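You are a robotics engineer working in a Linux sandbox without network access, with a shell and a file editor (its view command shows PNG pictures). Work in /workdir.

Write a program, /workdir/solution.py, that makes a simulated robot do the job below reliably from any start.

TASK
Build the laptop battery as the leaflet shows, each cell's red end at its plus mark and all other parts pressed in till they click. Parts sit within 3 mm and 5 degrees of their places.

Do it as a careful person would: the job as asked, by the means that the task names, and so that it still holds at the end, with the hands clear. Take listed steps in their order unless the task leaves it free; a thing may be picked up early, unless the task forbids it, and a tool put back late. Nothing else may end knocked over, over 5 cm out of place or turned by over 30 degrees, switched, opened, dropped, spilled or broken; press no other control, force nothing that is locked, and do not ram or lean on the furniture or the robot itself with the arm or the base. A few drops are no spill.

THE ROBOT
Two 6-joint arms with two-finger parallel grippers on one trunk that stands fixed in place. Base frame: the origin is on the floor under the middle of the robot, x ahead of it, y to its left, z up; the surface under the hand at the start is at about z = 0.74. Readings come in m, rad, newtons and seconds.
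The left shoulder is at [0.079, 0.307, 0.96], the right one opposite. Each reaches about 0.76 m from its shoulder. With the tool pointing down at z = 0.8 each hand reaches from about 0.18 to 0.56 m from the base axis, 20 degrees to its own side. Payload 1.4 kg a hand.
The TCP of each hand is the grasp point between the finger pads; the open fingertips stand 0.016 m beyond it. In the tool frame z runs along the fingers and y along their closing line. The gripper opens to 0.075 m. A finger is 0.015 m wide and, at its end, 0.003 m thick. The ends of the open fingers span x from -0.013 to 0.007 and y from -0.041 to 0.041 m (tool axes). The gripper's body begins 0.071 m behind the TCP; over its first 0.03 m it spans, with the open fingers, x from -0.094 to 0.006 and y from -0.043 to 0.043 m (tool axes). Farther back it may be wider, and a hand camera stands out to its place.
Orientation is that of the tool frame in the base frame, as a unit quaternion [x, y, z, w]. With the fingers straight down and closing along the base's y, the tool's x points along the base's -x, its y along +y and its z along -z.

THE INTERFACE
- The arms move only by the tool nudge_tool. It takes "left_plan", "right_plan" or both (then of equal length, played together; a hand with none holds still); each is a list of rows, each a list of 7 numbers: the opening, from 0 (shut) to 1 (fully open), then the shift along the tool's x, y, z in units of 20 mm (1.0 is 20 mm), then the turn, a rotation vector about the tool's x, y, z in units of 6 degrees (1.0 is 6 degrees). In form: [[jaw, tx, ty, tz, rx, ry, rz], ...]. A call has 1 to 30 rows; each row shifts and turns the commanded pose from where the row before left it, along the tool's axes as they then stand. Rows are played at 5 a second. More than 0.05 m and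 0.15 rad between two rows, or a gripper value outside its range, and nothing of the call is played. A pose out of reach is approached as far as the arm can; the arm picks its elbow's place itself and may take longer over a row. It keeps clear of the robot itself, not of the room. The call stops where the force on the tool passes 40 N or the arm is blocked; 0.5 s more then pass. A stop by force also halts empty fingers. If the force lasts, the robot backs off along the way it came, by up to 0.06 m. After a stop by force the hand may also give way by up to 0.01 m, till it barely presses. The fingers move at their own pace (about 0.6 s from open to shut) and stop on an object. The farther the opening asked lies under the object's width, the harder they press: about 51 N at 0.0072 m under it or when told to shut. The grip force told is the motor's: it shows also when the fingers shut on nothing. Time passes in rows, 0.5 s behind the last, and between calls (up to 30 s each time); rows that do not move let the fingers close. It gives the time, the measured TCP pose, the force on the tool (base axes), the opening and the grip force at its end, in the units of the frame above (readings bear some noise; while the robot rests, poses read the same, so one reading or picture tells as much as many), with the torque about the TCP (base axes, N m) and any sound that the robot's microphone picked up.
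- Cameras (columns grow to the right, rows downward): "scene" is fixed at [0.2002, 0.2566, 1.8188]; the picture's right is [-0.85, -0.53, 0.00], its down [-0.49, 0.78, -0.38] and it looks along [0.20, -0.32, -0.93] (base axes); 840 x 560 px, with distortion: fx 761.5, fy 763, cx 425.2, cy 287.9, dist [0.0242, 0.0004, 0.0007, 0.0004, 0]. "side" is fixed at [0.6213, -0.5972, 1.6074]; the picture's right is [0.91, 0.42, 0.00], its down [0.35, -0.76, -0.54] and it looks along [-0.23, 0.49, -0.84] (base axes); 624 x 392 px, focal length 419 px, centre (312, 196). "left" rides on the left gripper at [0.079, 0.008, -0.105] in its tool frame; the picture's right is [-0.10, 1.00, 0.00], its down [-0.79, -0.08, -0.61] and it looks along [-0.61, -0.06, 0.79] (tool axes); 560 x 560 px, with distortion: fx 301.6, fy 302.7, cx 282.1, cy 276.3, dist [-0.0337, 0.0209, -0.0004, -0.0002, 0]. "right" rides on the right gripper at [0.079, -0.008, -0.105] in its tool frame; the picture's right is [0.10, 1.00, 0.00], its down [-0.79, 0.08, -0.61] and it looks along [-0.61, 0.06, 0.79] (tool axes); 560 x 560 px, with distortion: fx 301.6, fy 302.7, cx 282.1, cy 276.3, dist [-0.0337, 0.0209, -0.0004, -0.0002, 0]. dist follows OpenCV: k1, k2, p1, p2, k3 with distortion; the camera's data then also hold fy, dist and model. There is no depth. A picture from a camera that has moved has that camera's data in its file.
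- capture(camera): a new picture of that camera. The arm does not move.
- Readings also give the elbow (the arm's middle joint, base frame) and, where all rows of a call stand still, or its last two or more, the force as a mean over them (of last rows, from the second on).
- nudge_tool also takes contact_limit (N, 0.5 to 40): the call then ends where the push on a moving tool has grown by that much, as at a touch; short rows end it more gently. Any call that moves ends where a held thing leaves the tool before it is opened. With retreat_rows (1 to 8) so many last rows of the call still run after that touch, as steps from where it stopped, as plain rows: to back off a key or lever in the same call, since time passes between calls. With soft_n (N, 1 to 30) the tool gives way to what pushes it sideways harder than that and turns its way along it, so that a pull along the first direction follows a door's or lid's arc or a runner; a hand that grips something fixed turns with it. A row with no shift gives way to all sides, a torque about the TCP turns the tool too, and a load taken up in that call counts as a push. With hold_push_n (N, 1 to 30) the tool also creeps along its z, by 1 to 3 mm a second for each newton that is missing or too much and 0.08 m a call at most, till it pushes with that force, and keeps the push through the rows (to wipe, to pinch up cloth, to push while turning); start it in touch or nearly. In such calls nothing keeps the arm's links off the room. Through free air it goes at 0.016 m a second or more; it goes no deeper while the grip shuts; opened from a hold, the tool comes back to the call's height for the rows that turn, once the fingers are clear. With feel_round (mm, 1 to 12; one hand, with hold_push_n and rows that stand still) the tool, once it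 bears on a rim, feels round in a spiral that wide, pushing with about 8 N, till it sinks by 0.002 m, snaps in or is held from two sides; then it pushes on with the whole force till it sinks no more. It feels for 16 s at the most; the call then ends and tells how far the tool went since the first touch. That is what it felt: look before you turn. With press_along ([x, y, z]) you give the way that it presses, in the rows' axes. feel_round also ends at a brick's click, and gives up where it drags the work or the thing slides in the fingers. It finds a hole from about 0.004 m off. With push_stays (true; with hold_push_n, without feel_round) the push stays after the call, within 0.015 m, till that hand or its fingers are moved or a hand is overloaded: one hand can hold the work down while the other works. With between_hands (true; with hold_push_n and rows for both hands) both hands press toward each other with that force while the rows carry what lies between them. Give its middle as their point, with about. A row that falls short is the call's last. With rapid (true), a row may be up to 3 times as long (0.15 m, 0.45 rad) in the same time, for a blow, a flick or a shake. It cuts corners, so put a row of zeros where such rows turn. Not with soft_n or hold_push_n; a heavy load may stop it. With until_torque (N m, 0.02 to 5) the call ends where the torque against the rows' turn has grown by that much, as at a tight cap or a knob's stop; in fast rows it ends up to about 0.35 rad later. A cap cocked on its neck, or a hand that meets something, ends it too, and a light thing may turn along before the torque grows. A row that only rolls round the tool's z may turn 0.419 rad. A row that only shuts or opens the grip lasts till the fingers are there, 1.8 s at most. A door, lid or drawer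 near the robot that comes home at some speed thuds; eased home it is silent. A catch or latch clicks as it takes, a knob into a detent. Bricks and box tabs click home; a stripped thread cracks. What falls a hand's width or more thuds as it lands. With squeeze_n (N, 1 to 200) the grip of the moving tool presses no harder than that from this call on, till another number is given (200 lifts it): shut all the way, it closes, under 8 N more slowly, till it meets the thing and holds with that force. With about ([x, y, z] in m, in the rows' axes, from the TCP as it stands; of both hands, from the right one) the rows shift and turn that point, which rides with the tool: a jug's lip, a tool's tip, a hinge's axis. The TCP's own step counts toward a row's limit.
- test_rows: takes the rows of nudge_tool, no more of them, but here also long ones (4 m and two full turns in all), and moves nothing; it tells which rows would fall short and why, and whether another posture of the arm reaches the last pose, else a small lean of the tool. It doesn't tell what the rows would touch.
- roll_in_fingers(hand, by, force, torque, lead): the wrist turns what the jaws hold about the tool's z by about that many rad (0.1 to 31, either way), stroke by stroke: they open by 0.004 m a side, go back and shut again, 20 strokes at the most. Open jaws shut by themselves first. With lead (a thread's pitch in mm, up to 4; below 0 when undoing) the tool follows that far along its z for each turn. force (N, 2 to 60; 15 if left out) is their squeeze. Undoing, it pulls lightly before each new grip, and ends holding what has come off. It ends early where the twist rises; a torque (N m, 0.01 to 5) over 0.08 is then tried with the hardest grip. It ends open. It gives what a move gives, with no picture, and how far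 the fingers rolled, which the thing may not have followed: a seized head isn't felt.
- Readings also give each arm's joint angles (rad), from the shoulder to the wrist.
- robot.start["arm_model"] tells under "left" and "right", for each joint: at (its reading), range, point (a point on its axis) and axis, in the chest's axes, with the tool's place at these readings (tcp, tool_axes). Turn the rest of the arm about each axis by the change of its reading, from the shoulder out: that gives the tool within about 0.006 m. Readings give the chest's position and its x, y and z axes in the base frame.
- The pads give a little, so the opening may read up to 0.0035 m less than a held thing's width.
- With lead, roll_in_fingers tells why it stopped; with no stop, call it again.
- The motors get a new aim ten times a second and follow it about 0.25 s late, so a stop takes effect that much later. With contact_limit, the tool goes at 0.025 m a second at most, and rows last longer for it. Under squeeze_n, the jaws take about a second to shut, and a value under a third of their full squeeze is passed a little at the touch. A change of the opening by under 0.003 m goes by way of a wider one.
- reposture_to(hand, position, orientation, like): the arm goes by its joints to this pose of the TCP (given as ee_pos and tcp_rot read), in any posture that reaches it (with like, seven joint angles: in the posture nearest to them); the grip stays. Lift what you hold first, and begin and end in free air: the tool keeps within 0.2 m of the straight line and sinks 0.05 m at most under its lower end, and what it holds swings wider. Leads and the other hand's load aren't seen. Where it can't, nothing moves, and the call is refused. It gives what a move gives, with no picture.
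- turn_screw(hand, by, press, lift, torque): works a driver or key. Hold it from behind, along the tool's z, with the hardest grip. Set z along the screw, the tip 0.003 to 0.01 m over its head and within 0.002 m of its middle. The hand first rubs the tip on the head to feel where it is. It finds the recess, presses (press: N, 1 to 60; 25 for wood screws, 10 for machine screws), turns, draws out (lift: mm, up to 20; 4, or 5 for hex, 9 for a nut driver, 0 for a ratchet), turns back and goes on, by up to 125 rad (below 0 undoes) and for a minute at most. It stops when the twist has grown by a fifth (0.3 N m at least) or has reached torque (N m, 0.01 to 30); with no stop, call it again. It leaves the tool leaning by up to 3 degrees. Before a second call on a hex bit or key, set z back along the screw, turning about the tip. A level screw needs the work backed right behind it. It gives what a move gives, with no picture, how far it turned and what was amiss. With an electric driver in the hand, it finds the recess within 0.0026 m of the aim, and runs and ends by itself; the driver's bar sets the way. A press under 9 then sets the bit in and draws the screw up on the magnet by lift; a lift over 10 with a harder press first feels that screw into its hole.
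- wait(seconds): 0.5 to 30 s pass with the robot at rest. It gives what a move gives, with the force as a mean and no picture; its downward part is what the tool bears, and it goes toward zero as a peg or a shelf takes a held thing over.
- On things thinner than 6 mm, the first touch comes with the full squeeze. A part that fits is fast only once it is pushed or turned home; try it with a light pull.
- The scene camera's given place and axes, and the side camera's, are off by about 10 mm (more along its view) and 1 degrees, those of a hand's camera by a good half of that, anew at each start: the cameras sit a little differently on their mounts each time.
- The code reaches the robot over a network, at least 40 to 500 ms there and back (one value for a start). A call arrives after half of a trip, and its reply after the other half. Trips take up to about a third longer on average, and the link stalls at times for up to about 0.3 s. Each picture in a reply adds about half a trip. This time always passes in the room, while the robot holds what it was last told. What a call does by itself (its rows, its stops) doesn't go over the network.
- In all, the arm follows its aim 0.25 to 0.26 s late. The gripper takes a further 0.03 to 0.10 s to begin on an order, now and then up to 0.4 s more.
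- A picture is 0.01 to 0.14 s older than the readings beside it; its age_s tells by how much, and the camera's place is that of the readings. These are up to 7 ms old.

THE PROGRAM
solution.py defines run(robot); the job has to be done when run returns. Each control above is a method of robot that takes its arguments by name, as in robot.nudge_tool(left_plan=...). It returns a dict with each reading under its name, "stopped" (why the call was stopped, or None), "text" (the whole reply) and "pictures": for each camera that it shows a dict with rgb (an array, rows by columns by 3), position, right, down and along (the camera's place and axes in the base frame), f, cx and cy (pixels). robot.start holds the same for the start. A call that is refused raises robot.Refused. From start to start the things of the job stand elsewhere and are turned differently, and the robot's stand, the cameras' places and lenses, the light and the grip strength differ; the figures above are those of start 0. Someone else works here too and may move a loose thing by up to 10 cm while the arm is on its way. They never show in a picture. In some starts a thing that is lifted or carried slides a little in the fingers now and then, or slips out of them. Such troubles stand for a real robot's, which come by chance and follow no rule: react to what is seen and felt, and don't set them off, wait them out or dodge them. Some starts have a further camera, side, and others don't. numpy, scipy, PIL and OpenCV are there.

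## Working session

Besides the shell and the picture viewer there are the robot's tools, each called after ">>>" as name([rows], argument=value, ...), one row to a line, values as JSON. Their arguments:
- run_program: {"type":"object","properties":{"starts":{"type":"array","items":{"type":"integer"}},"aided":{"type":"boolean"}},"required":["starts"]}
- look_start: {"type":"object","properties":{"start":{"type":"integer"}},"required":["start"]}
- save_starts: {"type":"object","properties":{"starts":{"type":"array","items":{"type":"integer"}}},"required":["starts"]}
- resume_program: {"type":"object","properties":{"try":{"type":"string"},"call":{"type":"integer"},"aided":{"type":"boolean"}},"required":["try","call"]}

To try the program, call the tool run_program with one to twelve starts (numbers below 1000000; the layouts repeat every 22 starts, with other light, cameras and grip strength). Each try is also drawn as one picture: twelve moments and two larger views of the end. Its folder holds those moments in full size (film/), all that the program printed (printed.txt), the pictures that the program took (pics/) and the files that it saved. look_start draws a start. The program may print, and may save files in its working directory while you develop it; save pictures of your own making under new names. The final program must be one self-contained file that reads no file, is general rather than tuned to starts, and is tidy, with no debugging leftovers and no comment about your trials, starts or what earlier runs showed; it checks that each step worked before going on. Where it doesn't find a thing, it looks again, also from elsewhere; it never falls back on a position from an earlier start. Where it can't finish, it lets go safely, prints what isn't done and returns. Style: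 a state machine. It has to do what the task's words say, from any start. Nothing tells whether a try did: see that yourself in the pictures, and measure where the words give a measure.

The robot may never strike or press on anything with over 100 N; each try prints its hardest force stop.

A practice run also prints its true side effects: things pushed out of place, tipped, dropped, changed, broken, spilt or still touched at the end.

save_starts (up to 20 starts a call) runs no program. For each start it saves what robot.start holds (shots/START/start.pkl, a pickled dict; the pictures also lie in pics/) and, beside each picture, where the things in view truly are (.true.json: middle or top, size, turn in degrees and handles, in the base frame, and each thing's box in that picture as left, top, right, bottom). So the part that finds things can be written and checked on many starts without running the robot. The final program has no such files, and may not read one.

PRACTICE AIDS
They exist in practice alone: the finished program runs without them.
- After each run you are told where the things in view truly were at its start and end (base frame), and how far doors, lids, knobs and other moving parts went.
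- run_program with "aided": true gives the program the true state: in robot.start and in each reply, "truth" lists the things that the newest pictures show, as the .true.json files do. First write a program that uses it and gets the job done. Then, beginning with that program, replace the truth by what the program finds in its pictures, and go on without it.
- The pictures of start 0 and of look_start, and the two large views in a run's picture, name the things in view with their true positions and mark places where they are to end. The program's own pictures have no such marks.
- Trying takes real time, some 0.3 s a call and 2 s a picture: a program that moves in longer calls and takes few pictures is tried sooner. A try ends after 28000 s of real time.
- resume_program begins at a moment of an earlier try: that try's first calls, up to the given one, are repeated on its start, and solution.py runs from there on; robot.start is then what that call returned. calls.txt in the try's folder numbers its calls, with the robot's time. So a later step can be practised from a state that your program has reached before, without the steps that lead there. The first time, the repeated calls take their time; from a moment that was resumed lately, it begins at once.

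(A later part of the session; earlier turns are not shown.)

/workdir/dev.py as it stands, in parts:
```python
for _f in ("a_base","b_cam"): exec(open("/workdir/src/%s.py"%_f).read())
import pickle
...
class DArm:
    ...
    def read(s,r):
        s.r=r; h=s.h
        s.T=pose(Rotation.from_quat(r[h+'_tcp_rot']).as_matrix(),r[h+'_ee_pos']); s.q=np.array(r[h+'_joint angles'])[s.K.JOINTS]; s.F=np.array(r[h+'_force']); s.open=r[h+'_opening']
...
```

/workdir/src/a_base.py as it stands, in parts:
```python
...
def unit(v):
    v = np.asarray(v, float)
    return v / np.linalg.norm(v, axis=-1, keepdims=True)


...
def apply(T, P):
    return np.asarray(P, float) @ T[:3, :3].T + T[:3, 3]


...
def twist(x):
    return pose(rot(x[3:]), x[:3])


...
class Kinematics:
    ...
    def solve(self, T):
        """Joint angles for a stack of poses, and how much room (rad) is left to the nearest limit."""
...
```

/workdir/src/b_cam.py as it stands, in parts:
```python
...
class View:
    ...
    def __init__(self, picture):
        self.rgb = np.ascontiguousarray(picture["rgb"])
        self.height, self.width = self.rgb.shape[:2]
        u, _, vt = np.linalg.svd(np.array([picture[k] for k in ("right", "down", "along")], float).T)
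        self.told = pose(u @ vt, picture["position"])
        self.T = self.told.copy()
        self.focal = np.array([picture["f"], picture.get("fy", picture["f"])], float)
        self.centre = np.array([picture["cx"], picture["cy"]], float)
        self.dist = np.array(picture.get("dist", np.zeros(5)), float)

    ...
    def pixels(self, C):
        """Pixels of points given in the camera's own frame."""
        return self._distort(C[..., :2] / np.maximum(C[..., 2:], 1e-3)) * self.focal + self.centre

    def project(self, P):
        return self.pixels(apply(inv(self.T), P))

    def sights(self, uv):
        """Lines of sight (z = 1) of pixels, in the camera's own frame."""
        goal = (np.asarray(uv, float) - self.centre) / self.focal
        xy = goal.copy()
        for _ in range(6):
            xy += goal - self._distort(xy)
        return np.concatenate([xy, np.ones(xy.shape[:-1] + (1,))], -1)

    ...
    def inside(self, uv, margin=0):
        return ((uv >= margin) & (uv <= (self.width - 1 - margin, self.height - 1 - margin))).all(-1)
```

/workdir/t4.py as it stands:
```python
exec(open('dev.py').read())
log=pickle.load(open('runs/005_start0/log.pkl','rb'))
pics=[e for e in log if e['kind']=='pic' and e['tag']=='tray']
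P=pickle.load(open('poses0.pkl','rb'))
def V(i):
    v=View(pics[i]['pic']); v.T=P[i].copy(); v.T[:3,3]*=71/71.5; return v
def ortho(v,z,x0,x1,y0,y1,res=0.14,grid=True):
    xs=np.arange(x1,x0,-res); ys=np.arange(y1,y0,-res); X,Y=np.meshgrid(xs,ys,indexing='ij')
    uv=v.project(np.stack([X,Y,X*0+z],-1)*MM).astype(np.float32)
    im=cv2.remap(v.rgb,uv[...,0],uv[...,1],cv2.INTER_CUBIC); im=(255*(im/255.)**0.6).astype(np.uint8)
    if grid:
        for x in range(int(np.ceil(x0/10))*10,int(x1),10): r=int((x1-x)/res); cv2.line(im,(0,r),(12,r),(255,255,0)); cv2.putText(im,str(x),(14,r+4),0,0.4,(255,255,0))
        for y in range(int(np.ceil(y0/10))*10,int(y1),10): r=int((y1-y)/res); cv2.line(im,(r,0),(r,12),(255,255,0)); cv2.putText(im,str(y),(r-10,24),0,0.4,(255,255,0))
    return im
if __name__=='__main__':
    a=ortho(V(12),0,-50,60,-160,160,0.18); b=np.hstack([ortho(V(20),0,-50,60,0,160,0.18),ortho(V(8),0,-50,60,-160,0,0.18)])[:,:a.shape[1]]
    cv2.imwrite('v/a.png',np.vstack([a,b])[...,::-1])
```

View /workdir/v/a.png

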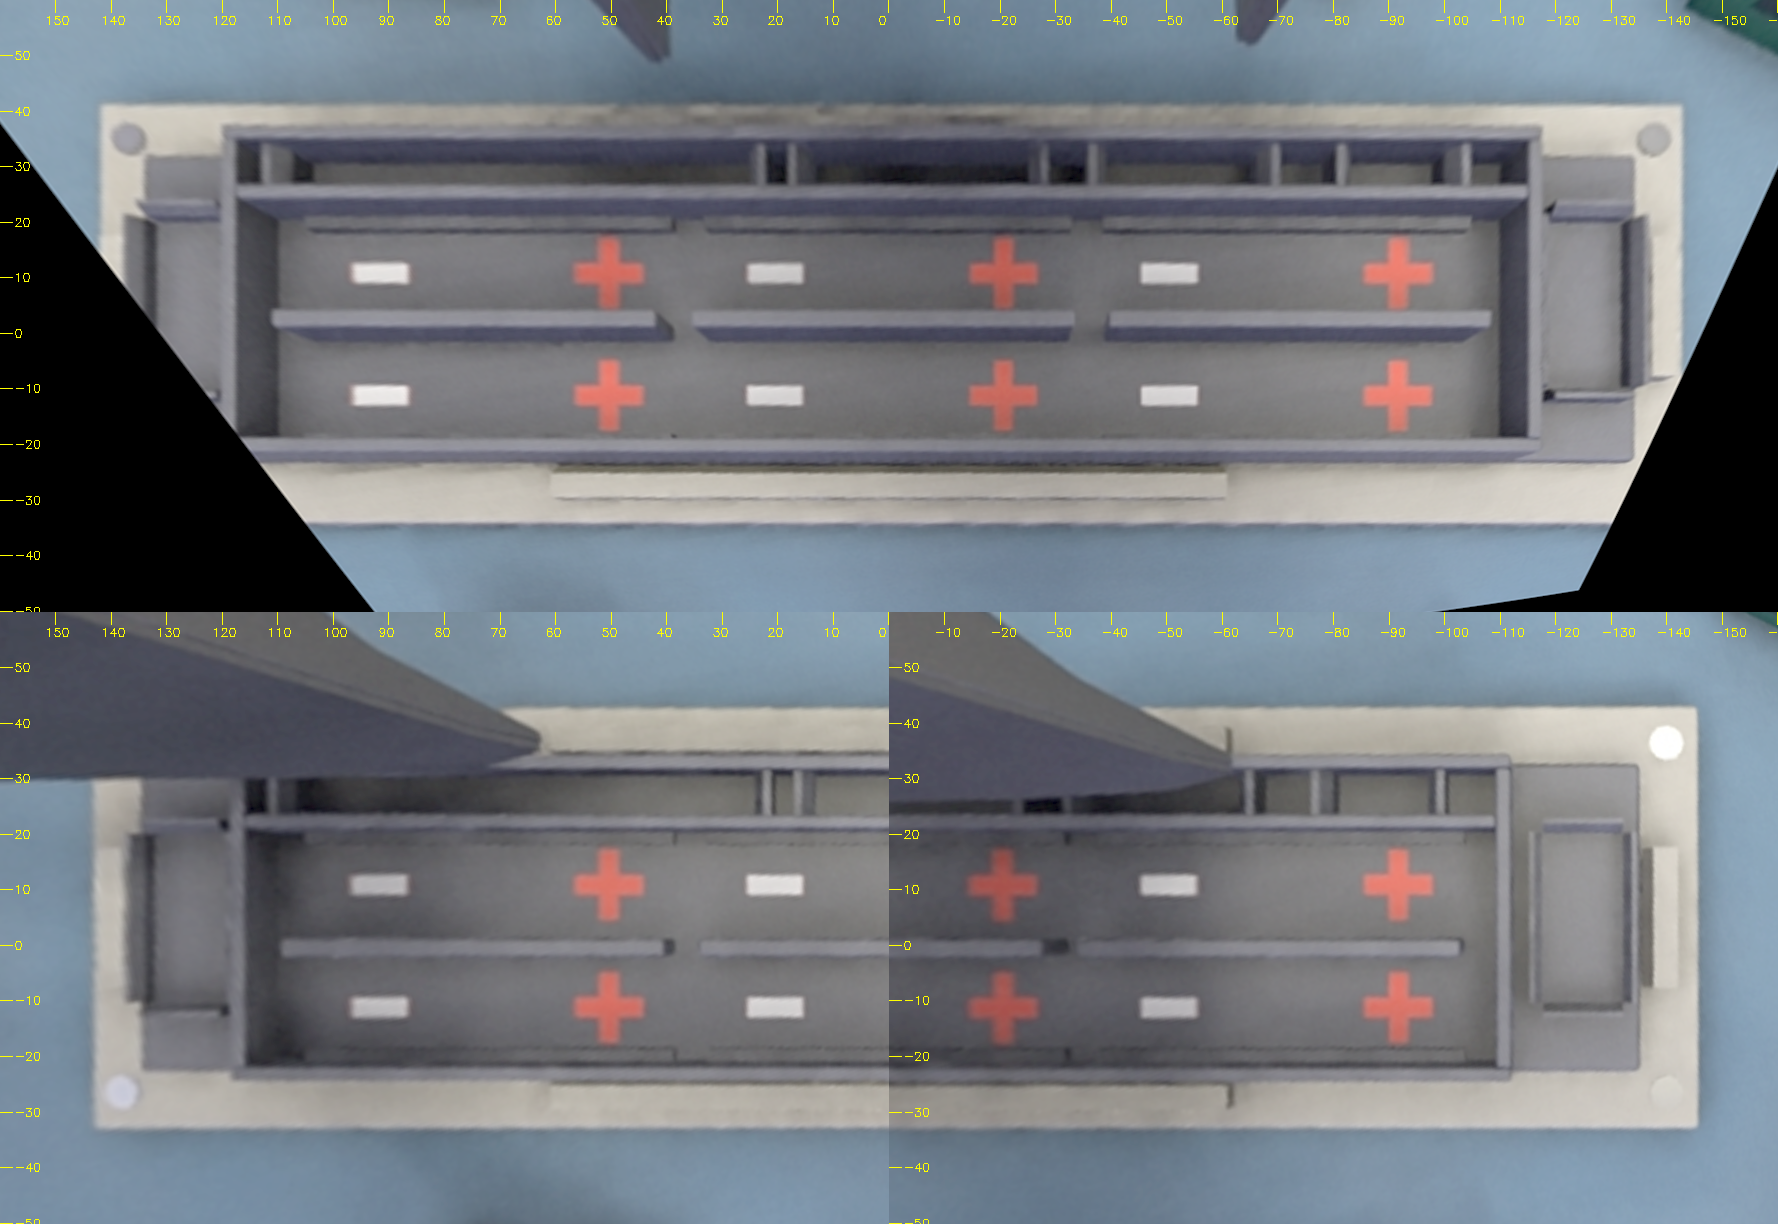

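```bash
cd /workdir; cat > t5.py <<'E'
from t4 import *
import sys
par=dict(fx0=-22.5,fx1=32.5,fy=135,fz=-2.5,jx0=-33,jx1=43,jy=145,jz=-2.5,jb=-5.5,wi=20.5,wo=22.5,bi=30.5,h=9,ei=109.5,eo=111.5,
 dw=1.2,dl=32.5,dh=6,rx=18.5,rh=1.2,rl=32.5,ch=8.9,c0=104.5,c1=23,c1b=15,c2=-24,c2b=-33.5,c3=-63.5,c3b=-78.5,c4=-96,ct=1.5,
 px0=-10.5,px1=20.5,py0=117.5,py1=132.5,pt=1.5,ph=4,sx0=-28.5,sx1=-23,sy=60,sh=0.5,tx0=-7.5,tx1=17.5,ty0=135.5,ty1=140.5)
def build(p):
    class P: pass
    P.__dict__ ; [setattr(P,k,v) for k,v in p.items()]
    B=[(P.jx0,P.jx1,-P.jy,P.jy,P.jb,P.jz),(P.fx0,P.fx1,-P.fy,P.fy,P.jz,-0.05),
       (P.fx0,-P.wi,-P.eo,P.eo,0,P.h),(P.bi,P.fx1,-P.eo,P.eo,0,P.h),(P.wi,P.wo,-P.ei,P.ei,0,P.h),
       (P.sx0,P.sx1,-P.sy,P.sy,P.jz,P.sh),(10-P.sx1,10-P.sx0,-P.sy,P.sy,P.jz,P.sh)]
    for k in (-71,0,71):
        B+=[(-P.dw,P.dw,k-P.dl,k+P.dl,0,P.dh),(P.rx,P.wi,k-P.rl,k+P.rl,0,P.rh),(-P.wi,-P.rx,k-P.rl,k+P.rl,0,P.rh)]
    for a,b in ((P.c0,P.c1),(P.c1b,P.c2),(P.c2b,P.c3),(P.c3b,P.c4)):
        B+=[(P.wo,P.bi,a,a+P.ct,0,P.ch),(P.wo,P.bi,b-P.ct,b,0,P.ch)]
    for s in (-1,1):
        S=lambda a,b:sorted((s*a,s*b))
        B+=[(-P.wi,P.bi,*S(P.ei,P.eo),0,P.h),(P.px0,P.px1,*S(P.py0-P.pt,P.py0),0,P.ph),(P.px0,P.px1,*S(P.py1,P.py1+P.pt),0,P.ph),
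            (P.px0-P.pt,P.px0,*S(P.py0,P.py1),0,P.ph),(P.px1,P.px1+P.pt,*S(P.py0,P.py1),0,P.ph),(P.tx0,P.tx1,*S(P.ty0,P.ty1),P.jz,P.sh)]
    B=np.array(B,float)*MM
    return B[:,0::2],B[:,1::2]
def cast(lo,hi,o,d):
    iv=1/np.where(abs(d)<1e-9,1e-9,d)[:,None,:]
    a=(lo-o)*iv; b=(hi-o)*iv; n=np.minimum(a,b); t0=n.max(2); t1=np.maximum(a,b).min(2)
    t=np.where((t1>=t0)&(t0>0),t0,np.inf); i=t.argmin(1); r=np.arange(len(d))
    return t[r,i],i,n[r,i].argmax(1)
def samples(lo,hi,step=0.0015):
    out=[]
    for i in range(len(lo)):
        for ax in range(3):
            L=hi[i,ax]-lo[i,ax]; n=max(1,int(L/step))
            if L<0.0012: continue
            for u in (0,1):
                for w in (0,1):
                    for k in range(n):
                        f=np.zeros(3); f[ax]=(k+.5)/n; f[(ax+1)%3]=u; f[(ax+2)%3]=w; out.append((i,ax,*f))
    out=np.array(out); return out[:,0].astype(int),out[:,1].astype(int),out[:,2:]
def visible(v,lo,hi,S):
    i,ax,f=S; X=lo[i]+f*(hi[i]-lo[i]); o=v.T[:3,3]
    t,_,_=cast(lo,hi,o,X-o); uv=v.project(X); ok=(t>1-0.0008)&v.inside(uv,8)
    tg=unit(v.project(X+np.eye(3)[ax]*1e-4)-uv); n=np.c_[-tg[:,1],tg[:,0]]
    k=np.nonzero(ok)[0]; sides=[]
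    for s in (-0.4,0.4):
        d=v.sights(uv[k]+s*n[k])@v.T[:3,:3].T; t,b,a=cast(lo,hi,o,d); sides.append((t,a))
    real=(sides[0][1]!=sides[1][1])|(abs(np.nan_to_num(sides[0][0],posinf=9)-np.nan_to_num(sides[1][0],posinf=9))>0.001)
    k=k[real]
    fing=(uv[k,1]>232)&((uv[k,0]<215)|(uv[k,0]>345)|(uv[k,1]>430))&(abs(uv[k,0]-280)<95+(uv[k,1]-232)*1.0)
    k=k[~fing]
    return k,uv[k],n[k]
def search(v,uv,n,rng):
    s=np.arange(-rng-1,rng+1.01,0.25); im=np.sqrt(v.rgb.astype(np.float32)+4); tg=np.c_[n[:,1],-n[:,0]]
    pr=0
    for a in (-1,0,1):
        q=(uv[:,None]+a*tg[:,None]+s[None,:,None]*n[:,None]).astype(np.float32); pr=pr+cv2.remap(im,q[...,0],q[...,1],cv2.INTER_CUBIC)/3
    g=np.linalg.norm(pr[:,6:]-pr[:,:-6],axis=2); s=s[3:-3]
    pk=(g[:,1:-1]>g[:,2:])&(g[:,1:-1]>=g[:,:-2]); sc=np.where(pk,g[:,1:-1]*np.exp(-0.5*(s[1:-1]/rng*1.5)**2),0); j=sc.argmax(1)+1; r=np.arange(len(uv))
    a,b,c=g[r,j-1],g[r,j],g[r,j+1]; off=s[j]+0.25*0.5*(a-c)/np.minimum(a-2*b+c,-1e-6)
    return off,(sc.max(1)>0.35)
if __name__=='__main__':
    ids=[0,1,2,6,7,8,9,12,13,14,15,17,18,19,20,21,23]; views=[V(i) for i in ids]
    keys=[k for k in par if k!='fz']; x0=np.array([par[k] for k in keys],float); x=x0.copy()
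    S=samples(*build(par))
    for it,rng in enumerate([4,4,3,3,2,2,1.5,1.5,1.5]):
        lo,hi=build(dict(zip(keys,x))); i,ax,f=S
        dX=[]
        for j in range(len(x)):
            l,h=build(dict(zip(keys,x+np.eye(len(x))[j]*0.01))); dX.append((l[i]+f*(h[i]-l[i])-lo[i]-f*(hi[i]-lo[i]))/0.01)
        dX=np.array(dX); X=lo[i]+f*(hi[i]-lo[i]); Js=[];rs=[]
        for v in views:
            k,uv,n=visible(v,lo,hi,S); off,ok=search(v,uv,n,rng); k,uv,n,off=k[ok],uv[ok],n[ok],off[ok]
            G=np.stack([((v.project(X[k]+e*1e-5)-uv)*n).sum(1)/1e-5 for e in np.eye(3)],1)
            Js.append(np.einsum('pkc,kc->kp',dX[:,k],G)); rs.append(off)
        J=np.vstack(Js); r=np.concatenate(rs); d=np.zeros(len(x))
        for _ in range(10):
            w=1/(1+((r-J@d)/(0.15*rng))**2); H=(J*w[:,None]).T@J+np.eye(len(x))*2; d=np.linalg.solve(H,(J*w[:,None]).T@r)
        x+=d; print(it,len(r),np.median(abs(r)))
    print({k:round(float(a),2) for k,a in zip(keys,x)})
    pickle.dump(dict(zip(keys,x)),open('traypar.pkl','wb'))
    lo,hi=build(dict(zip(keys,x))); S=samples(lo,hi,0.0007); ims=[]
    for i,box in ((17,(0,0,560,170)),(8,(130,0,410,260)),(23,(280,0,560,260))):
        v=V(i); im=cv2.resize((255*(v.rgb/255.)**0.6).astype(np.uint8),None,fx=3,fy=3,interpolation=cv2.INTER_CUBIC)
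        k,uv,n=visible(v,lo,hi,S)
        for u in uv: im[int((u[1]+.5)*3),int((u[0]+.5)*3)]=(255,255,0)
        ims.append(im[box[1]*3:box[3]*3,box[0]*3:box[2]*3][::-1,::-1])
    cv2.imwrite('v/a.png',np.vstack([ims[0],np.hstack(ims[1:])])[...,::-1])
E
time python3 t5.py
```

```text
0 42192 0.9902415247634053
1 42404 0.3834334425628185
2 44306 0.3066320866346359
3 43483 0.2867129519581795
4 42400 0.2602067426778376
5 42051 0.2586468569934368
6 41908 0.2535945390118286
7 41947 0.24987593847617973
8 41888 0.24770051089581102
{'fx0': -23.06, 'fx1': 32.83, 'fy': 134.36, 'jx0': -33.68, 'jx1': 43.66, 'jy': 145.93, 'jz': -4.03, 'jb': -4.04, 'wi': 20.39, 'wo': 22.49, 'bi': 30.46, 'h': 8.07, 'ei': 109.82, 'eo': 112.1, 'dw': 1.39, 'dl': 32.32, 'dh': 7.65, 'rx': 18.03, 'rh': 1.63, 'rl': 32.59, 'ch': 6.74, 'c0': 105.29, 'c1': 21.85, 'c1b': 15.02, 'c2': -25.21, 'c2b': -35.13, 'c3': -64.95, 'c3b': -79.36, 'c4': -97.73, 'ct': 1.57, 'px0': -10.14, 'px1': 20.07, 'py0': 117.44, 'py1': 133.2, 'pt': 1.5, 'ph': 2.33, 'sx0': -28.52, 'sx1': -22.85, 'sy': 60.42, 'sh': -3.99, 'tx0': -6.72, 'tx1': 19.31, 'ty0': 134.31, 'ty1': 141.41}
real	0m23.058s
user	0m22.846s
sys	0m1.019s
```

View /workdir/v/a.png

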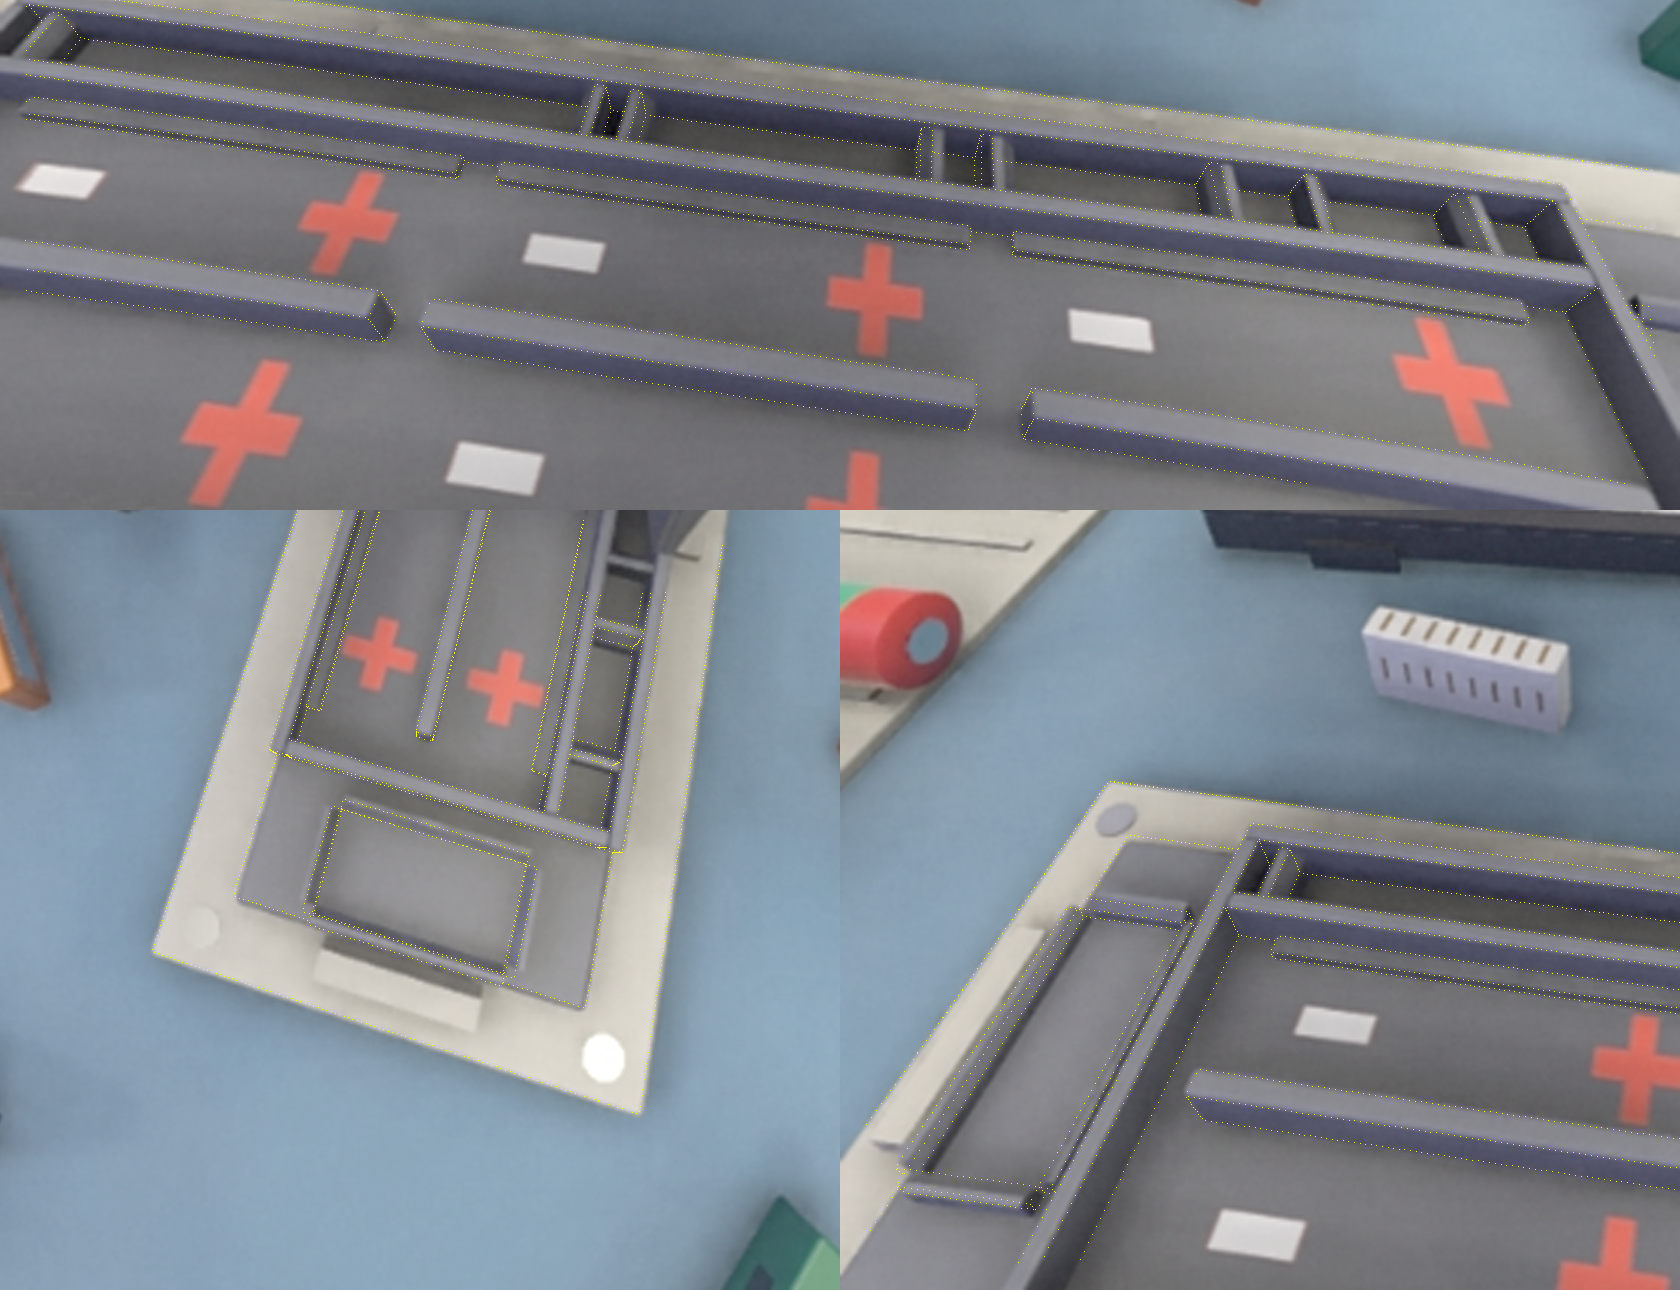

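```bash
cd /workdir; cat > src/c_track.py <<'E'


# ---------------------------------------------------------------- model fitting

COLOURS = {
    "tray": (78, 76, 80), "jig": (185, 180, 168), "plus": (215, 85, 70), "minus": (205, 200, 200),
    "orange": (225, 135, 70), "steel": (150, 155, 165), "board": (60, 135, 95), "chip": (50, 52, 55),
    "white": (215, 210, 208), "gold": (150, 115, 70), "blue": (55, 105, 175), "lamp": (185, 220, 180),
    "yellow": (215, 175, 60), "green": (70, 170, 125), "red": (195, 65, 60), "lid": (58, 56, 55),
    "label": (215, 212, 210), "grey": (135, 135, 140), "mat": (85, 120, 145),
}
SIDE_SHADE = np.array([0.58, 0.60, 0.72])


class Shape:
    """Boxes (colour, x0, x1, y0, y1, z0, z1), in mm; if round, the rods along x that fill them."""

    def __init__(self, solids, round_=False, spacing=1.5):
        box = np.array([s[1:] for s in solids], float).reshape(-1, 3, 2) * MM
        self.low, self.high = box.min(2), box.max(2)
        self.colours = np.array([COLOURS[s[0]] for s in solids], float)
        self.round = round_
        self.least, self.most = self.low.min(0), self.high.max(0)
        self.size = self.most - self.least
        self.corners = np.array([[x, y, z] for x in (0, 1) for y in (0, 1) for z in (0, 1)]) * self.size + self.least
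        rows = []
        for i, size in enumerate(self.high - self.low):
            for axis in np.nonzero(size > 1.2 * MM)[0]:
                b, c = (axis + 1) % 3, (axis + 2) % 3
                n = max(1, round(size[axis] / MM / spacing))
                for u in (0, 1)[int(size[b] < 0.3 * MM):]:
                    for w in (0, 1)[int(size[c] < 0.3 * MM):]:
                        rows += [(i, axis, *np.roll([(k + 0.5) / n, u, w], axis)) for k in range(n)]
        rows = np.array(rows)
        self.solid, self.axis, self.share = rows[:, 0].astype(int), rows[:, 1].astype(int), rows[:, 2:]
        self.points = self.low[self.solid] + self.share * (self.high - self.low)[self.solid]

    def edges(self, eye):
        """Points on the edges and outlines as seen from eye, and the edges' directions."""
        if not self.round:
            return self.points, np.eye(3)[self.axis]
        points, ways = [], []
        a = np.linspace(0, 2 * math.pi, 40, endpoint=False)
        for low, high in zip(self.low, self.high):
            r = high[1]
            for x in (low[0], high[0]):
                points.append(np.c_[x + 0 * a, r * np.cos(a), r * np.sin(a)])
                ways.append(np.c_[0 * a, -np.sin(a), np.cos(a)])
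            xs = np.arange(low[0] + MM, high[0] - 0.5 * MM, 2 * MM)
            for side in (-1, 1):
                b = math.atan2(eye[2], eye[1]) + side * math.acos(min(1.0, r / math.hypot(eye[1], eye[2])))
                points.append(np.c_[xs, 0 * xs + r * math.cos(b), 0 * xs + r * math.sin(b)])
                ways.append(np.tile([1.0, 0.0, 0.0], (len(xs), 1)))
        return np.vstack(points), np.vstack(ways)

    def cast(self, eye, rays):
        """Distance (in ray lengths), solid and axis of the face that each ray meets first."""
        rays = np.where(abs(rays) < 1e-9, 1e-9, rays).astype(np.float32)
        low, high = (self.low - eye).astype(np.float32), (self.high - eye).astype(np.float32)
        enter, leave = [], []
        for k in range(1 if self.round else 3):
            a, b = low[:, k] / rays[:, k:k + 1], high[:, k] / rays[:, k:k + 1]
            enter.append(np.minimum(a, b))
            leave.append(np.maximum(a, b))
        if self.round:
            a = (rays[:, 1:].astype(float) ** 2).sum(1)[:, None]
            b = (rays[:, 1:] @ eye[1:])[:, None]
            square = b * b - a * (eye[1:] @ eye[1:] - self.high[:, 1] ** 2)
            root = np.sqrt(np.maximum(square, 0))
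            enter.append((-b - root) / a)
            leave.append(np.where(square > 0, (root - b) / a, -1))
        near, far = enter[0], leave[0]
        for a, b in zip(enter[1:], leave[1:]):
            near, far = np.maximum(near, a), np.minimum(far, b)
        near = np.where((far >= near) & (near > 0), near, np.inf)
        rows, solid = np.arange(len(rays)), near.argmin(1)
        return near[rows, solid], solid, np.argmax([e[rows, solid] for e in enter], 0)


def cast(view, bodies, sights):
    """For lines of sight of a view: depth, number of the face met (-1: none) and its likely colour."""
    depth, face, colour = np.full(len(sights), np.inf), np.full(len(sights), -1), np.zeros((len(sights), 3))
    for number, (shape, T) in enumerate(bodies):
        D = inv(T) @ view.T
        eye, rays = D[:3, 3], sights @ D[:3, :3].T
        safe = np.where(abs(rays) < 1e-9, 1e-9, rays)
        a, b = (shape.least - eye) / safe, (shape.most - eye) / safe
        k = np.nonzero(np.minimum(a, b).max(1) <= np.maximum(a, b).min(1))[0]
        if not len(k):
            continue
        t, solid, axis = shape.cast(eye, rays[k])
        first = t < depth[k]
        k, t, solid, axis = k[first], t[first], solid[first], axis[first]
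        facing = rays[k, axis] < 0
        level = np.maximum(T[2, axis] * np.where(facing, 1, -1), 0)
        if shape.round:
            level = np.where(axis == 1, 0.6, level)
            facing |= axis == 1
        depth[k], face[k] = t, number * 1000 + solid * 6 + axis * 2 + facing
        colour[k] = shape.colours[solid] * (SIDE_SHADE + level[:, None] * (1 - SIDE_SHADE))
    return depth, face, colour


PROFILE = np.arange(-2.75, 2.8, 0.5)


def edge_matches(view, moving, others, reach, learn, most=700):
    """Match the colour profiles across the visible model edges with the picture.

    Gives the edge points, their normals in the picture, and each one's candidate shifts and their merits."""
    bodies = moving + others
    points, ways = [], []
    for shape, T in moving:
        P, W = shape.edges(apply(inv(T), view.T[:3, 3]))
        points.append(apply(T, P))
        ways.append(W @ T[:3, :3].T)
    points, ways = np.vstack(points), np.vstack(ways)
    C = apply(inv(view.T), points)
    uv = view.pixels(C)
    k = np.nonzero((C[:, 2] > 0.03) & view.clear(uv))[0]
    k = k[np.random.default_rng(0).permutation(len(k))[:5 * most]]
    k = k[cast(view, bodies, C[k] / C[k, 2:])[0] > C[k, 2] - 0.4 * MM]
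    along = view.project(points[k] + 1e-4 * ways[k]) - uv[k]
    along /= np.maximum(np.linalg.norm(along, axis=1, keepdims=True), 1e-9)
    k, along = k[:most], along[:most]
    if len(k) < 6:
        return None
    points, uv, normal = points[k], uv[k], np.c_[-along[:, 1], along[:, 0]]
    spots = uv[:, None] + PROFILE[:, None] * normal[:, None]
    _, face, colour = cast(view, bodies, view.sights(spots.reshape(-1, 2)))
    face, colour = face.reshape(len(k), -1), np.sqrt(colour.reshape(len(k), -1, 3) + 4)

    steps = int(2 * reach) + 1
    offsets = np.arange(-steps - 5.5, steps + 6) * 0.5
    seen = 0
    for side in (-1, 0, 1):
        at = (uv[:, None] + side * along[:, None] + offsets[:, None] * normal[:, None]).astype(np.float32)
        seen = seen + cv2.remap(view.tone, at[..., 0], at[..., 1], cv2.INTER_LINEAR,
                                borderMode=cv2.BORDER_REPLICATE) / 3
    here = seen[:, steps:steps + len(PROFILE)]
    if learn:
        padded = np.pad(face, ((0, 0), (2, 2)), mode="edge")
        core = (padded[:, :-4] == face) & (padded[:, 4:] == face) & (padded[:, 3:-1] == face)
        for f in np.unique(face[core]):
            if f >= 0 and (core & (face == f)).sum() >= 6:
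                colour[face == f] = np.median(here[core & (face == f)], 0)
    behind = np.where((PROFILE < 0)[None, :, None], seen[:, None, 0], seen[:, None, -1])
    if learn:
        behind = np.where((PROFILE < 0)[None, :, None], here[:, None, 0], here[:, None, -1])
    colour = np.where((face < 0)[..., None], behind, colour)
    model = (colour + 0.5 * (np.r_["1", colour[:, :1], colour[:, :-1]] + np.r_["1", colour[:, 1:], colour[:, -1:]])) / 2
    model -= model.mean(1, keepdims=True)
    energy = (model ** 2).sum((1, 2))
    real = (energy > 1.5) & (abs(colour[:, 5] - colour[:, 6]).sum(1) > 0.4)
    if real.sum() < 6:
        return None
    windows = np.lib.stride_tricks.sliding_window_view(seen[real], len(PROFILE), axis=1)
    windows = windows - windows.mean(3, keepdims=True)
    product = np.einsum("nsck,nkc->ns", windows, model[real])
    energy = energy[real, None]
    match = product / np.sqrt(energy * ((windows ** 2).sum((2, 3)) + 0.6 + 0.04 * energy))
    a, b, c = product[:, :-2], product[:, 1:-1], product[:, 2:]
    shift = 0.5 * (np.arange(1 - steps, steps) + np.clip(0.5 * (a - c) / np.minimum(a - 2 * b + c, -1e-6), -1, 1))
    merit = np.where((b > a) & (b >= c), np.clip((match[:, 1:-1] - 0.45) / 0.45, 0, 1) ** 2, 0)
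    best = np.argsort(-merit, 1)[:, :4]
    return points[real], normal[real], np.take_along_axis(shift, best, 1), np.take_along_axis(merit, best, 1)


def fit_motion(view, moving, others, frame, spread, reaches, gain=1.0):
    """The rigid motion of the moving bodies that lays their edges on the picture's.

    spread is its prior deviation (shift, turn) in the axes of frame. Gives the motion, the share of
    edge points that match, and the information matrix of the picture alone."""
    x, prior = np.zeros(6), np.diag(1 / np.asarray(spread, float) ** 2)
    share, information, back = 0.0, np.zeros((6, 6)), inv(frame)
    for turn, reach in enumerate(reaches):
        M = frame @ twist(x) @ back
        found = edge_matches(view, [(s, M @ T) for s, T in moving], others, reach, turn > 0 and reach < 4)
        if found is None:
            return M, 0.0, np.zeros((6, 6))
        points, normal, shift, merit = found
        local, uv = apply(inv(M @ frame), points), view.project(points)
        J = np.stack([((view.project(apply(frame @ twist(x + 1e-5 * e), local)) - uv) * normal).sum(1) / 1e-5
                      for e in np.eye(6)], 1)
        expected = np.zeros(len(J))
        if reach >= 4:
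            grid = np.mgrid[-reach:reach + 0.1, -reach:reach + 0.1].reshape(2, -1)
            table = np.arange(-1.5 * reach, 1.5 * reach + 0.6, 0.5)
            votes = (merit[..., None] * np.exp(-0.5 * ((shift[..., None] - table) / (0.8 + reach / 8)) ** 2)).max(1)
            index = np.round((normal @ grid - table[0]) * 2).astype(int)
            score = np.take_along_axis(votes, index, 1).sum(0) * (1 - 0.08 * (grid ** 2).sum(0) / reach ** 2)
            expected = normal @ grid[:, score.argmax()]
        for width in np.geomspace(max(reach / 3, 0.9), 0.6, 8):
            weight = merit * np.exp(-0.5 * ((shift - expected[:, None]) / width) ** 2)
            weight /= weight.sum(1, keepdims=True) + 0.15
            total = weight.sum(1)
            scale = gain / max(width, 0.8) ** 2
            information = scale * (J * total[:, None]).T @ J
            step = np.linalg.solve(information + prior, scale * J.T @ (weight * shift).sum(1) - prior @ x)
            expected = J @ step
        x += step
        share = float(((merit > 0.25) & (abs(shift - expected[:, None]) < 1.0)).any(1).mean())
    return frame @ twist(x) @ back, share, information
E
cat >> src/b_cam.py <<'E'

    def clear(self, uv):
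        """Which pixels lie in the picture and show no part of the gripper."""
        ok = self.inside(uv, 5)
        ok[ok] = ~self.hidden[np.round(uv[ok, 1]).astype(int), np.round(uv[ok, 0]).astype(int)]
        return ok
E
python3 - <<'E'
s=open('/workdir/src/b_cam.py').read()
s=s.replace("""        u, _, vt = np""","""        self.tone = np.sqrt(self.rgb.astype(np.float32) + 4)
        self.hidden = np.zeros((self.height, self.width), bool)
        u, _, vt = np""",1)
open('/workdir/src/b_cam.py','w').write(s)
E
sed -i 's#("a_base","b_cam")#("a_base","b_cam","c_track")#' dev.py
cat > t6.py <<'E'
from t4 import *
par=dict(fx0=-22.7,fx1=32.7,fy=134.4,jx0=-33.5,jx1=43.5,jy=145.8,jz=-3.5,jb=-6,wi=20.5,wo=22.5,bi=30.5,h=8,ei=109.7,eo=111.9,
 dw=1.4,dl=32.4,dh=7.7,rx=18.1,rh=1.6,rl=32.5,ch=7,c0=103.5,c1=22.5,c1b=14.0,c2=-25.5,c2b=-36.3,c3=-64,c3b=-79,c4=-96.5,ct=1.5,
 px0=-10.5,px1=20.5,py0=117.6,py1=132.6,pt=1.5,ph=3.5,sx0=-29,sx1=-24,sy=60,sh=1,tx0=-7.5,tx1=17.5,ty0=136,ty1=141,pl=6.4,pw=1.6,ml=5,mw=1.65,mo=20.6,mr=11)
def build(p,spacing=1.5):
    class P: pass
    [setattr(P,k,v) for k,v in p.items()]
    B=[('jig',P.jx0,P.jx1,-P.jy,P.jy,P.jb,P.jz),('tray',P.fx0,P.fx1,-P.fy,P.fy,P.jz,-0.05),
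       ('tray',P.fx0,-P.wi,-P.eo,P.eo,0,P.h),('tray',P.bi,P.fx1,-P.eo,P.eo,0,P.h),('tray',P.wi,P.wo,-P.ei,P.ei,0,P.h),
       ('jig',P.sx0,P.sx1,-P.sy,P.sy,P.jz,P.sh),('jig',10-P.sx1,10-P.sx0,-P.sy,P.sy,P.jz,P.sh)]
    for k in (-71,0,71):
        B+=[('tray',-P.dw,P.dw,k-P.dl,k+P.dl,0,P.dh),('tray',P.rx,P.wi,k-P.rl,k+P.rl,0,P.rh),('tray',-P.wi,-P.rx,k-P.rl,k+P.rl,0,P.rh)]
        for x in (-P.mr,P.mr):
            B+=[('plus',x-P.pl,x+P.pl,k-P.mo-P.pw,k-P.mo+P.pw,-.05,0),('plus',x-P.pw,x+P.pw,k-P.mo-P.pl,k-P.mo+P.pl,-.05,0),('minus',x-P.mw,x+P.mw,k+P.mo-P.ml,k+P.mo+P.ml,-.05,0)]
    for a,b in ((P.c0,P.c1),(P.c1b,P.c2),(P.c2b,P.c3),(P.c3b,P.c4)):
        B+=[('tray',P.wo,P.bi,a,a+P.ct,0,P.ch),('tray',P.wo,P.bi,b-P.ct,b,0,P.ch)]
    for s in (-1,1):
        S=lambda a,b:sorted((s*a,s*b))
        B+=[('tray',-P.wi,P.bi,*S(P.ei,P.eo),0,P.h),('tray',P.px0,P.px1,*S(P.py0-P.pt,P.py0),0,P.ph),('tray',P.px0,P.px1,*S(P.py1,P.py1+P.pt),0,P.ph),
            ('tray',P.px0-P.pt,P.px0,*S(P.py0,P.py1),0,P.ph),('tray',P.px1,P.px1+P.pt,*S(P.py0,P.py1),0,P.ph),('jig',P.tx0,P.tx1,*S(P.ty0,P.ty1),P.jz,P.sh)]
    return B
def crude(v):
    y,x=np.mgrid[:560,:560]; v.hidden=((y>232)&((x<215)|(x>345)|(y>430))&(abs(x-280)<95+(y-232)*1.0)); return v
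def shapefit(par,build,views,Ts,reaches,spread=None,fixed=(),others=None):
    from scipy.spatial import cKDTree
    keys=[k for k in par if k not in fixed]; x=np.array([par[k] for k in keys],float)
    for it,rng in enumerate(reaches):
        mk=lambda x:build({**par,**dict(zip(keys,x))})
        sh=Shape(mk(x)); b0=np.array([s[1:] for s in mk(x)],float).reshape(-1,3,2); dX=[]
        for j in range(len(x)):
            b=(np.sort(np.array([s[1:] for s in mk(x+np.eye(len(x))[j]*0.01)],float).reshape(-1,3,2),2)-np.sort(b0,2))/0.01*MM
            dX.append(b[sh.solid,:,0]+sh.share*(b[...,1]-b[...,0])[sh.solid])
        dX=np.array(dX); tree=cKDTree(sh.points); Js=[];Ss=[];Ms=[];shs=[]
        for n,v in enumerate(views):
            ot=others[n] if others else []
            if spread is not None and it>0:
                M,s_,_=fit_motion(v,[(sh,Ts[n])],ot,Ts[n],spread,[2,2]); Ts[n]=M@Ts[n]; shs.append(s_)
            f=edge_matches(v,[(sh,Ts[n])],ot,rng,it>1,most=3000)
            if f is None: continue
            X,nr,shift,merit=f; k=tree.query(apply(inv(Ts[n]),X))[1]; uv=v.project(X)
            G=np.stack([((v.project(X+e*1e-5)-uv)*nr).sum(1)/1e-5 for e in Ts[n][:3,:3].T],1)
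            Js.append(np.einsum('pkc,kc->kp',dX[:,k],G)); Ss.append(shift); Ms.append(merit)
        J=np.vstack(Js); S=np.vstack(Ss); Mt=np.vstack(Ms); d=np.zeros(len(x))
        for width in np.geomspace(rng/1.5,0.6,10):
            w=Mt*np.exp(-0.5*((S-(J@d)[:,None])/width)**2); w/=w.sum(1,keepdims=True)+0.15
            H=(J*w.sum(1)[:,None]).T@J+np.eye(len(x))*2; d=np.linalg.solve(H,J.T@(w*S).sum(1))
        x+=d; print(it,len(J),round(w.sum(1).mean(),3),np.round(shs,2) if it==len(reaches)-1 else '')
    out={**par,**{k:round(float(a),2) for k,a in zip(keys,x)}}; print(out); return out
def overlay(v,bodies,scale=3,col=(255,255,0),gamma=0.6):
    im=cv2.resize((255*(v.rgb/255.)**gamma).astype(np.uint8),None,fx=scale,fy=scale,interpolation=cv2.INTER_CUBIC)
    for sh,T in bodies:
        X=apply(T,sh.edges(apply(inv(T),v.T[:3,3]))[0]); C=apply(inv(v.T),X); uv=v.pixels(C); k=np.nonzero(v.inside(uv,1)&(C[:,2]>0.02))[0]
        k=k[cast(v,bodies,C[k]/C[k,2:])[0]>C[k,2]-0.4*MM]
        for u in uv[k]: im[int((u[1]+.5)*scale),int((u[0]+.5)*scale)]=col
    return im
if __name__=='__main__':
    ids=[0,1,2,6,7,8,9,12,13,14,15,17,18,19,20,21,23]; views=[crude(V(i)) for i in ids]; Ts=[np.eye(4) for v in views]
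    p=shapefit(par,build,views,Ts,[4,4,3,3,2,2,2],spread=[.001]*3+[.01]*3)
    pickle.dump(p,open('traypar.pkl','wb')); ims=[]
    for i,box in ((17,(0,0,560,130)),(8,(130,0,410,200)),(23,(280,0,560,200))):
        n=ids.index(i); im=overlay(views[n],[(Shape(build(p),spacing=0.7),Ts[n])])
        ims.append(im[box[1]*3:box[3]*3,box[0]*3:box[2]*3][::-1,::-1])
    cv2.imwrite('v/a.png',np.vstack([ims[0],np.hstack(ims[1:])])[...,::-1])
E
time python3 t6.py
```

```text
0 34026 0.669 
1 34683 0.687 
2 44674 0.664 
3 43237 0.671 
4 44702 0.671 
5 42620 0.664 
6 44204 0.66 [0.71 0.74 0.61 0.78 0.67 0.71 0.86 0.79 0.71 0.73 0.74 0.9  0.79 0.7  0.8  0.68 0.89]
{'fx0': -22.71, 'fx1': 30.48, 'fy': 135.02, 'jx0': -33.57, 'jx1': 43.63, 'jy': 145.99, 'jz': -3.76, 'jb': -3.94, 'wi': 20.48, 'wo': 22.62, 'bi': 30.75, 'h': 8.16, 'ei': 109.87, 'eo': 112.19, 'dw': 1.36, 'dl': 32.33, 'dh': 8.09, 'rx': 18.24, 'rh': 1.64, 'rl': 32.61, 'ch': 6.57, 'c0': 105.31, 'c1': 21.92, 'c1b': 14.95, 'c2': -26.8, 'c2b': -36.79, 'c3': -64.78, 'c3b': -79.5, 'c4': -99.26, 'ct': 1.66, 'px0': -9.7, 'px1': 20.01, 'py0': 117.66, 'py1': 131.55, 'pt': 2.53, 'ph': 3.38, 'sx0': -29.12, 'sx1': -25.11, 'sy': 60.73, 'sh': 0.28, 'tx0': -7.35, 'tx1': 17.53, 'ty0': 137.36, 'ty1': 141.66, 'pl': 6.24, 'pw': 1.79, 'ml': 5.04, 'mw': 1.78, 'mo': 20.61, 'mr': 10.99}
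real	0m24.080s
user	0m22.172s
sys	0m2.438s
```

View /workdir/v/a.png

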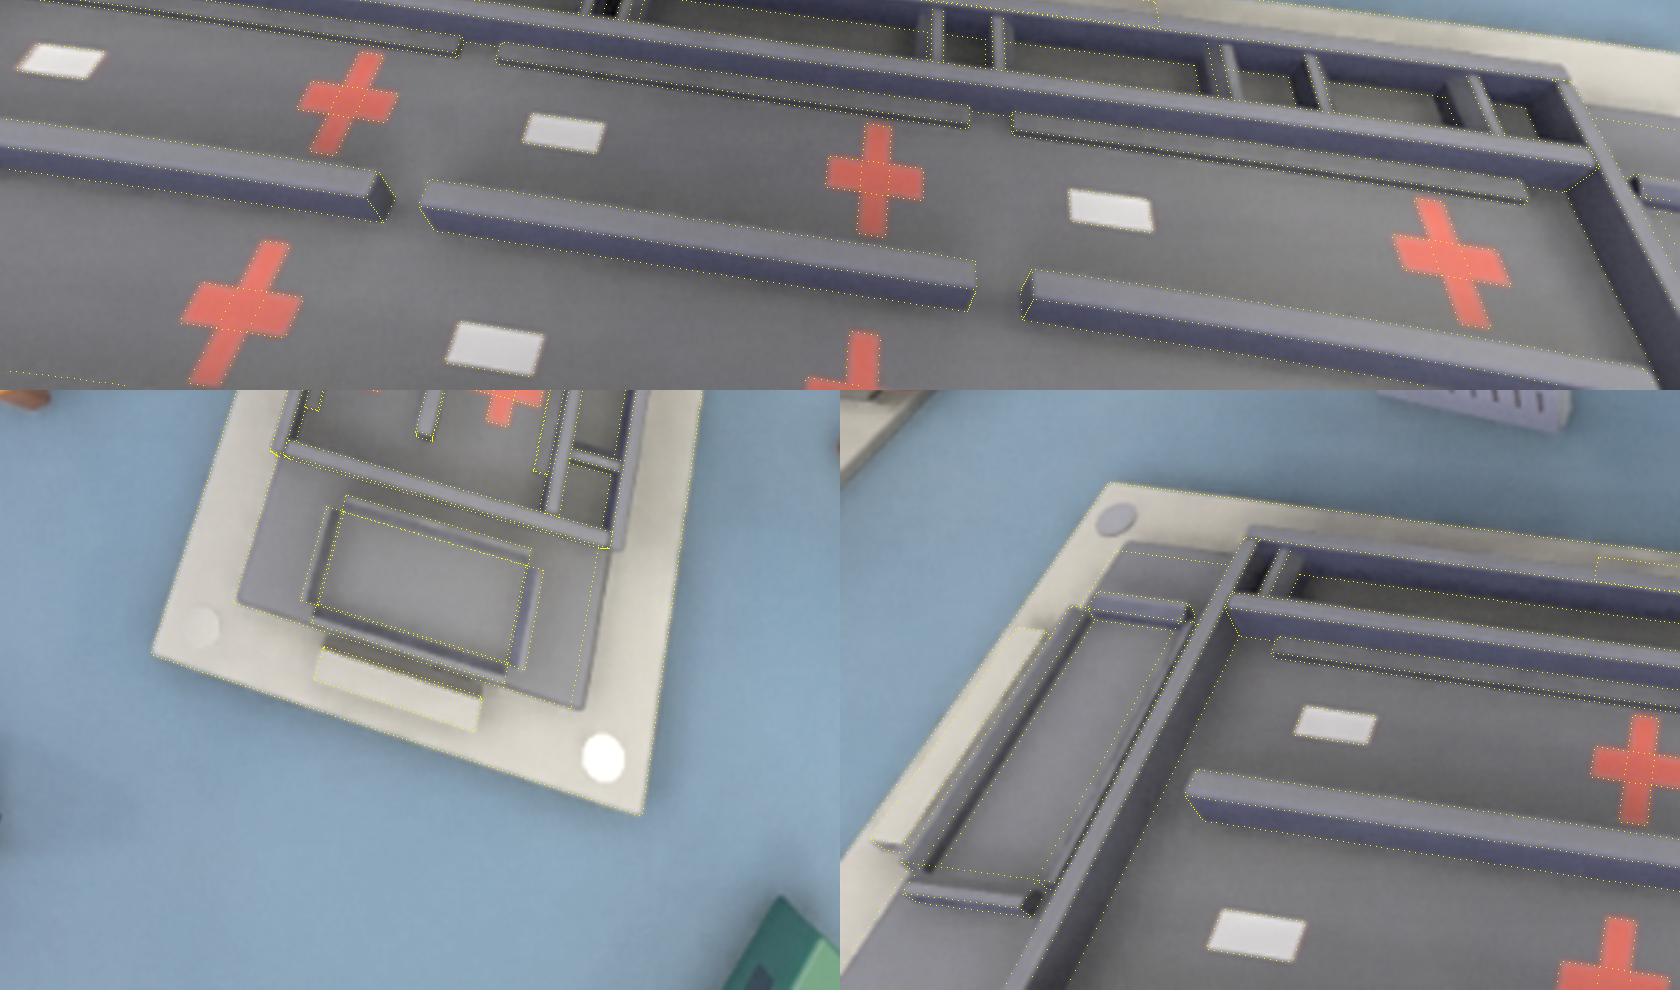

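```bash
cd /workdir; cat > t7.py <<'E'
from t6 import *
def crop(v,P,half=45,scale=5):
    u=v.project(np.array(P)*MM); M=np.array([[-1/scale,0,u[0]+half],[0,-1/scale,u[1]+half]])
    im=cv2.warpAffine(v.rgb,M,(2*half*scale,)*2,flags=cv2.INTER_CUBIC|cv2.WARP_INVERSE_MAP).astype(np.float32)
    return np.clip((im-15)*2.2,0,255).astype(np.uint8)
rows=[[crop(V(i),P) for i,P in r] for r in (((8,(5,-125,2)),(7,(5,-125,2)),(11,(5,-125,2)),(23,(5,125,2))),((14,(26,-88,5)),(11,(26,-88,5)),(14,(26,-32,5)),(20,(26,18,5))))] if 11 in P else [[crop(V(i),P_) for i,P_ in r] for r in (((8,(5,-125,2)),(7,(5,-125,2)),(6,(5,-125,2)),(23,(5,125,2))),((14,(26,-88,5)),(17,(26,-88,5)),(14,(26,-32,5)),(20,(26,18,5))))]
cv2.imwrite('v/a.png',np.vstack([np.hstack(r) for r in rows])[...,::-1])
E
python3 t7.py
```

```text
(no output)
```

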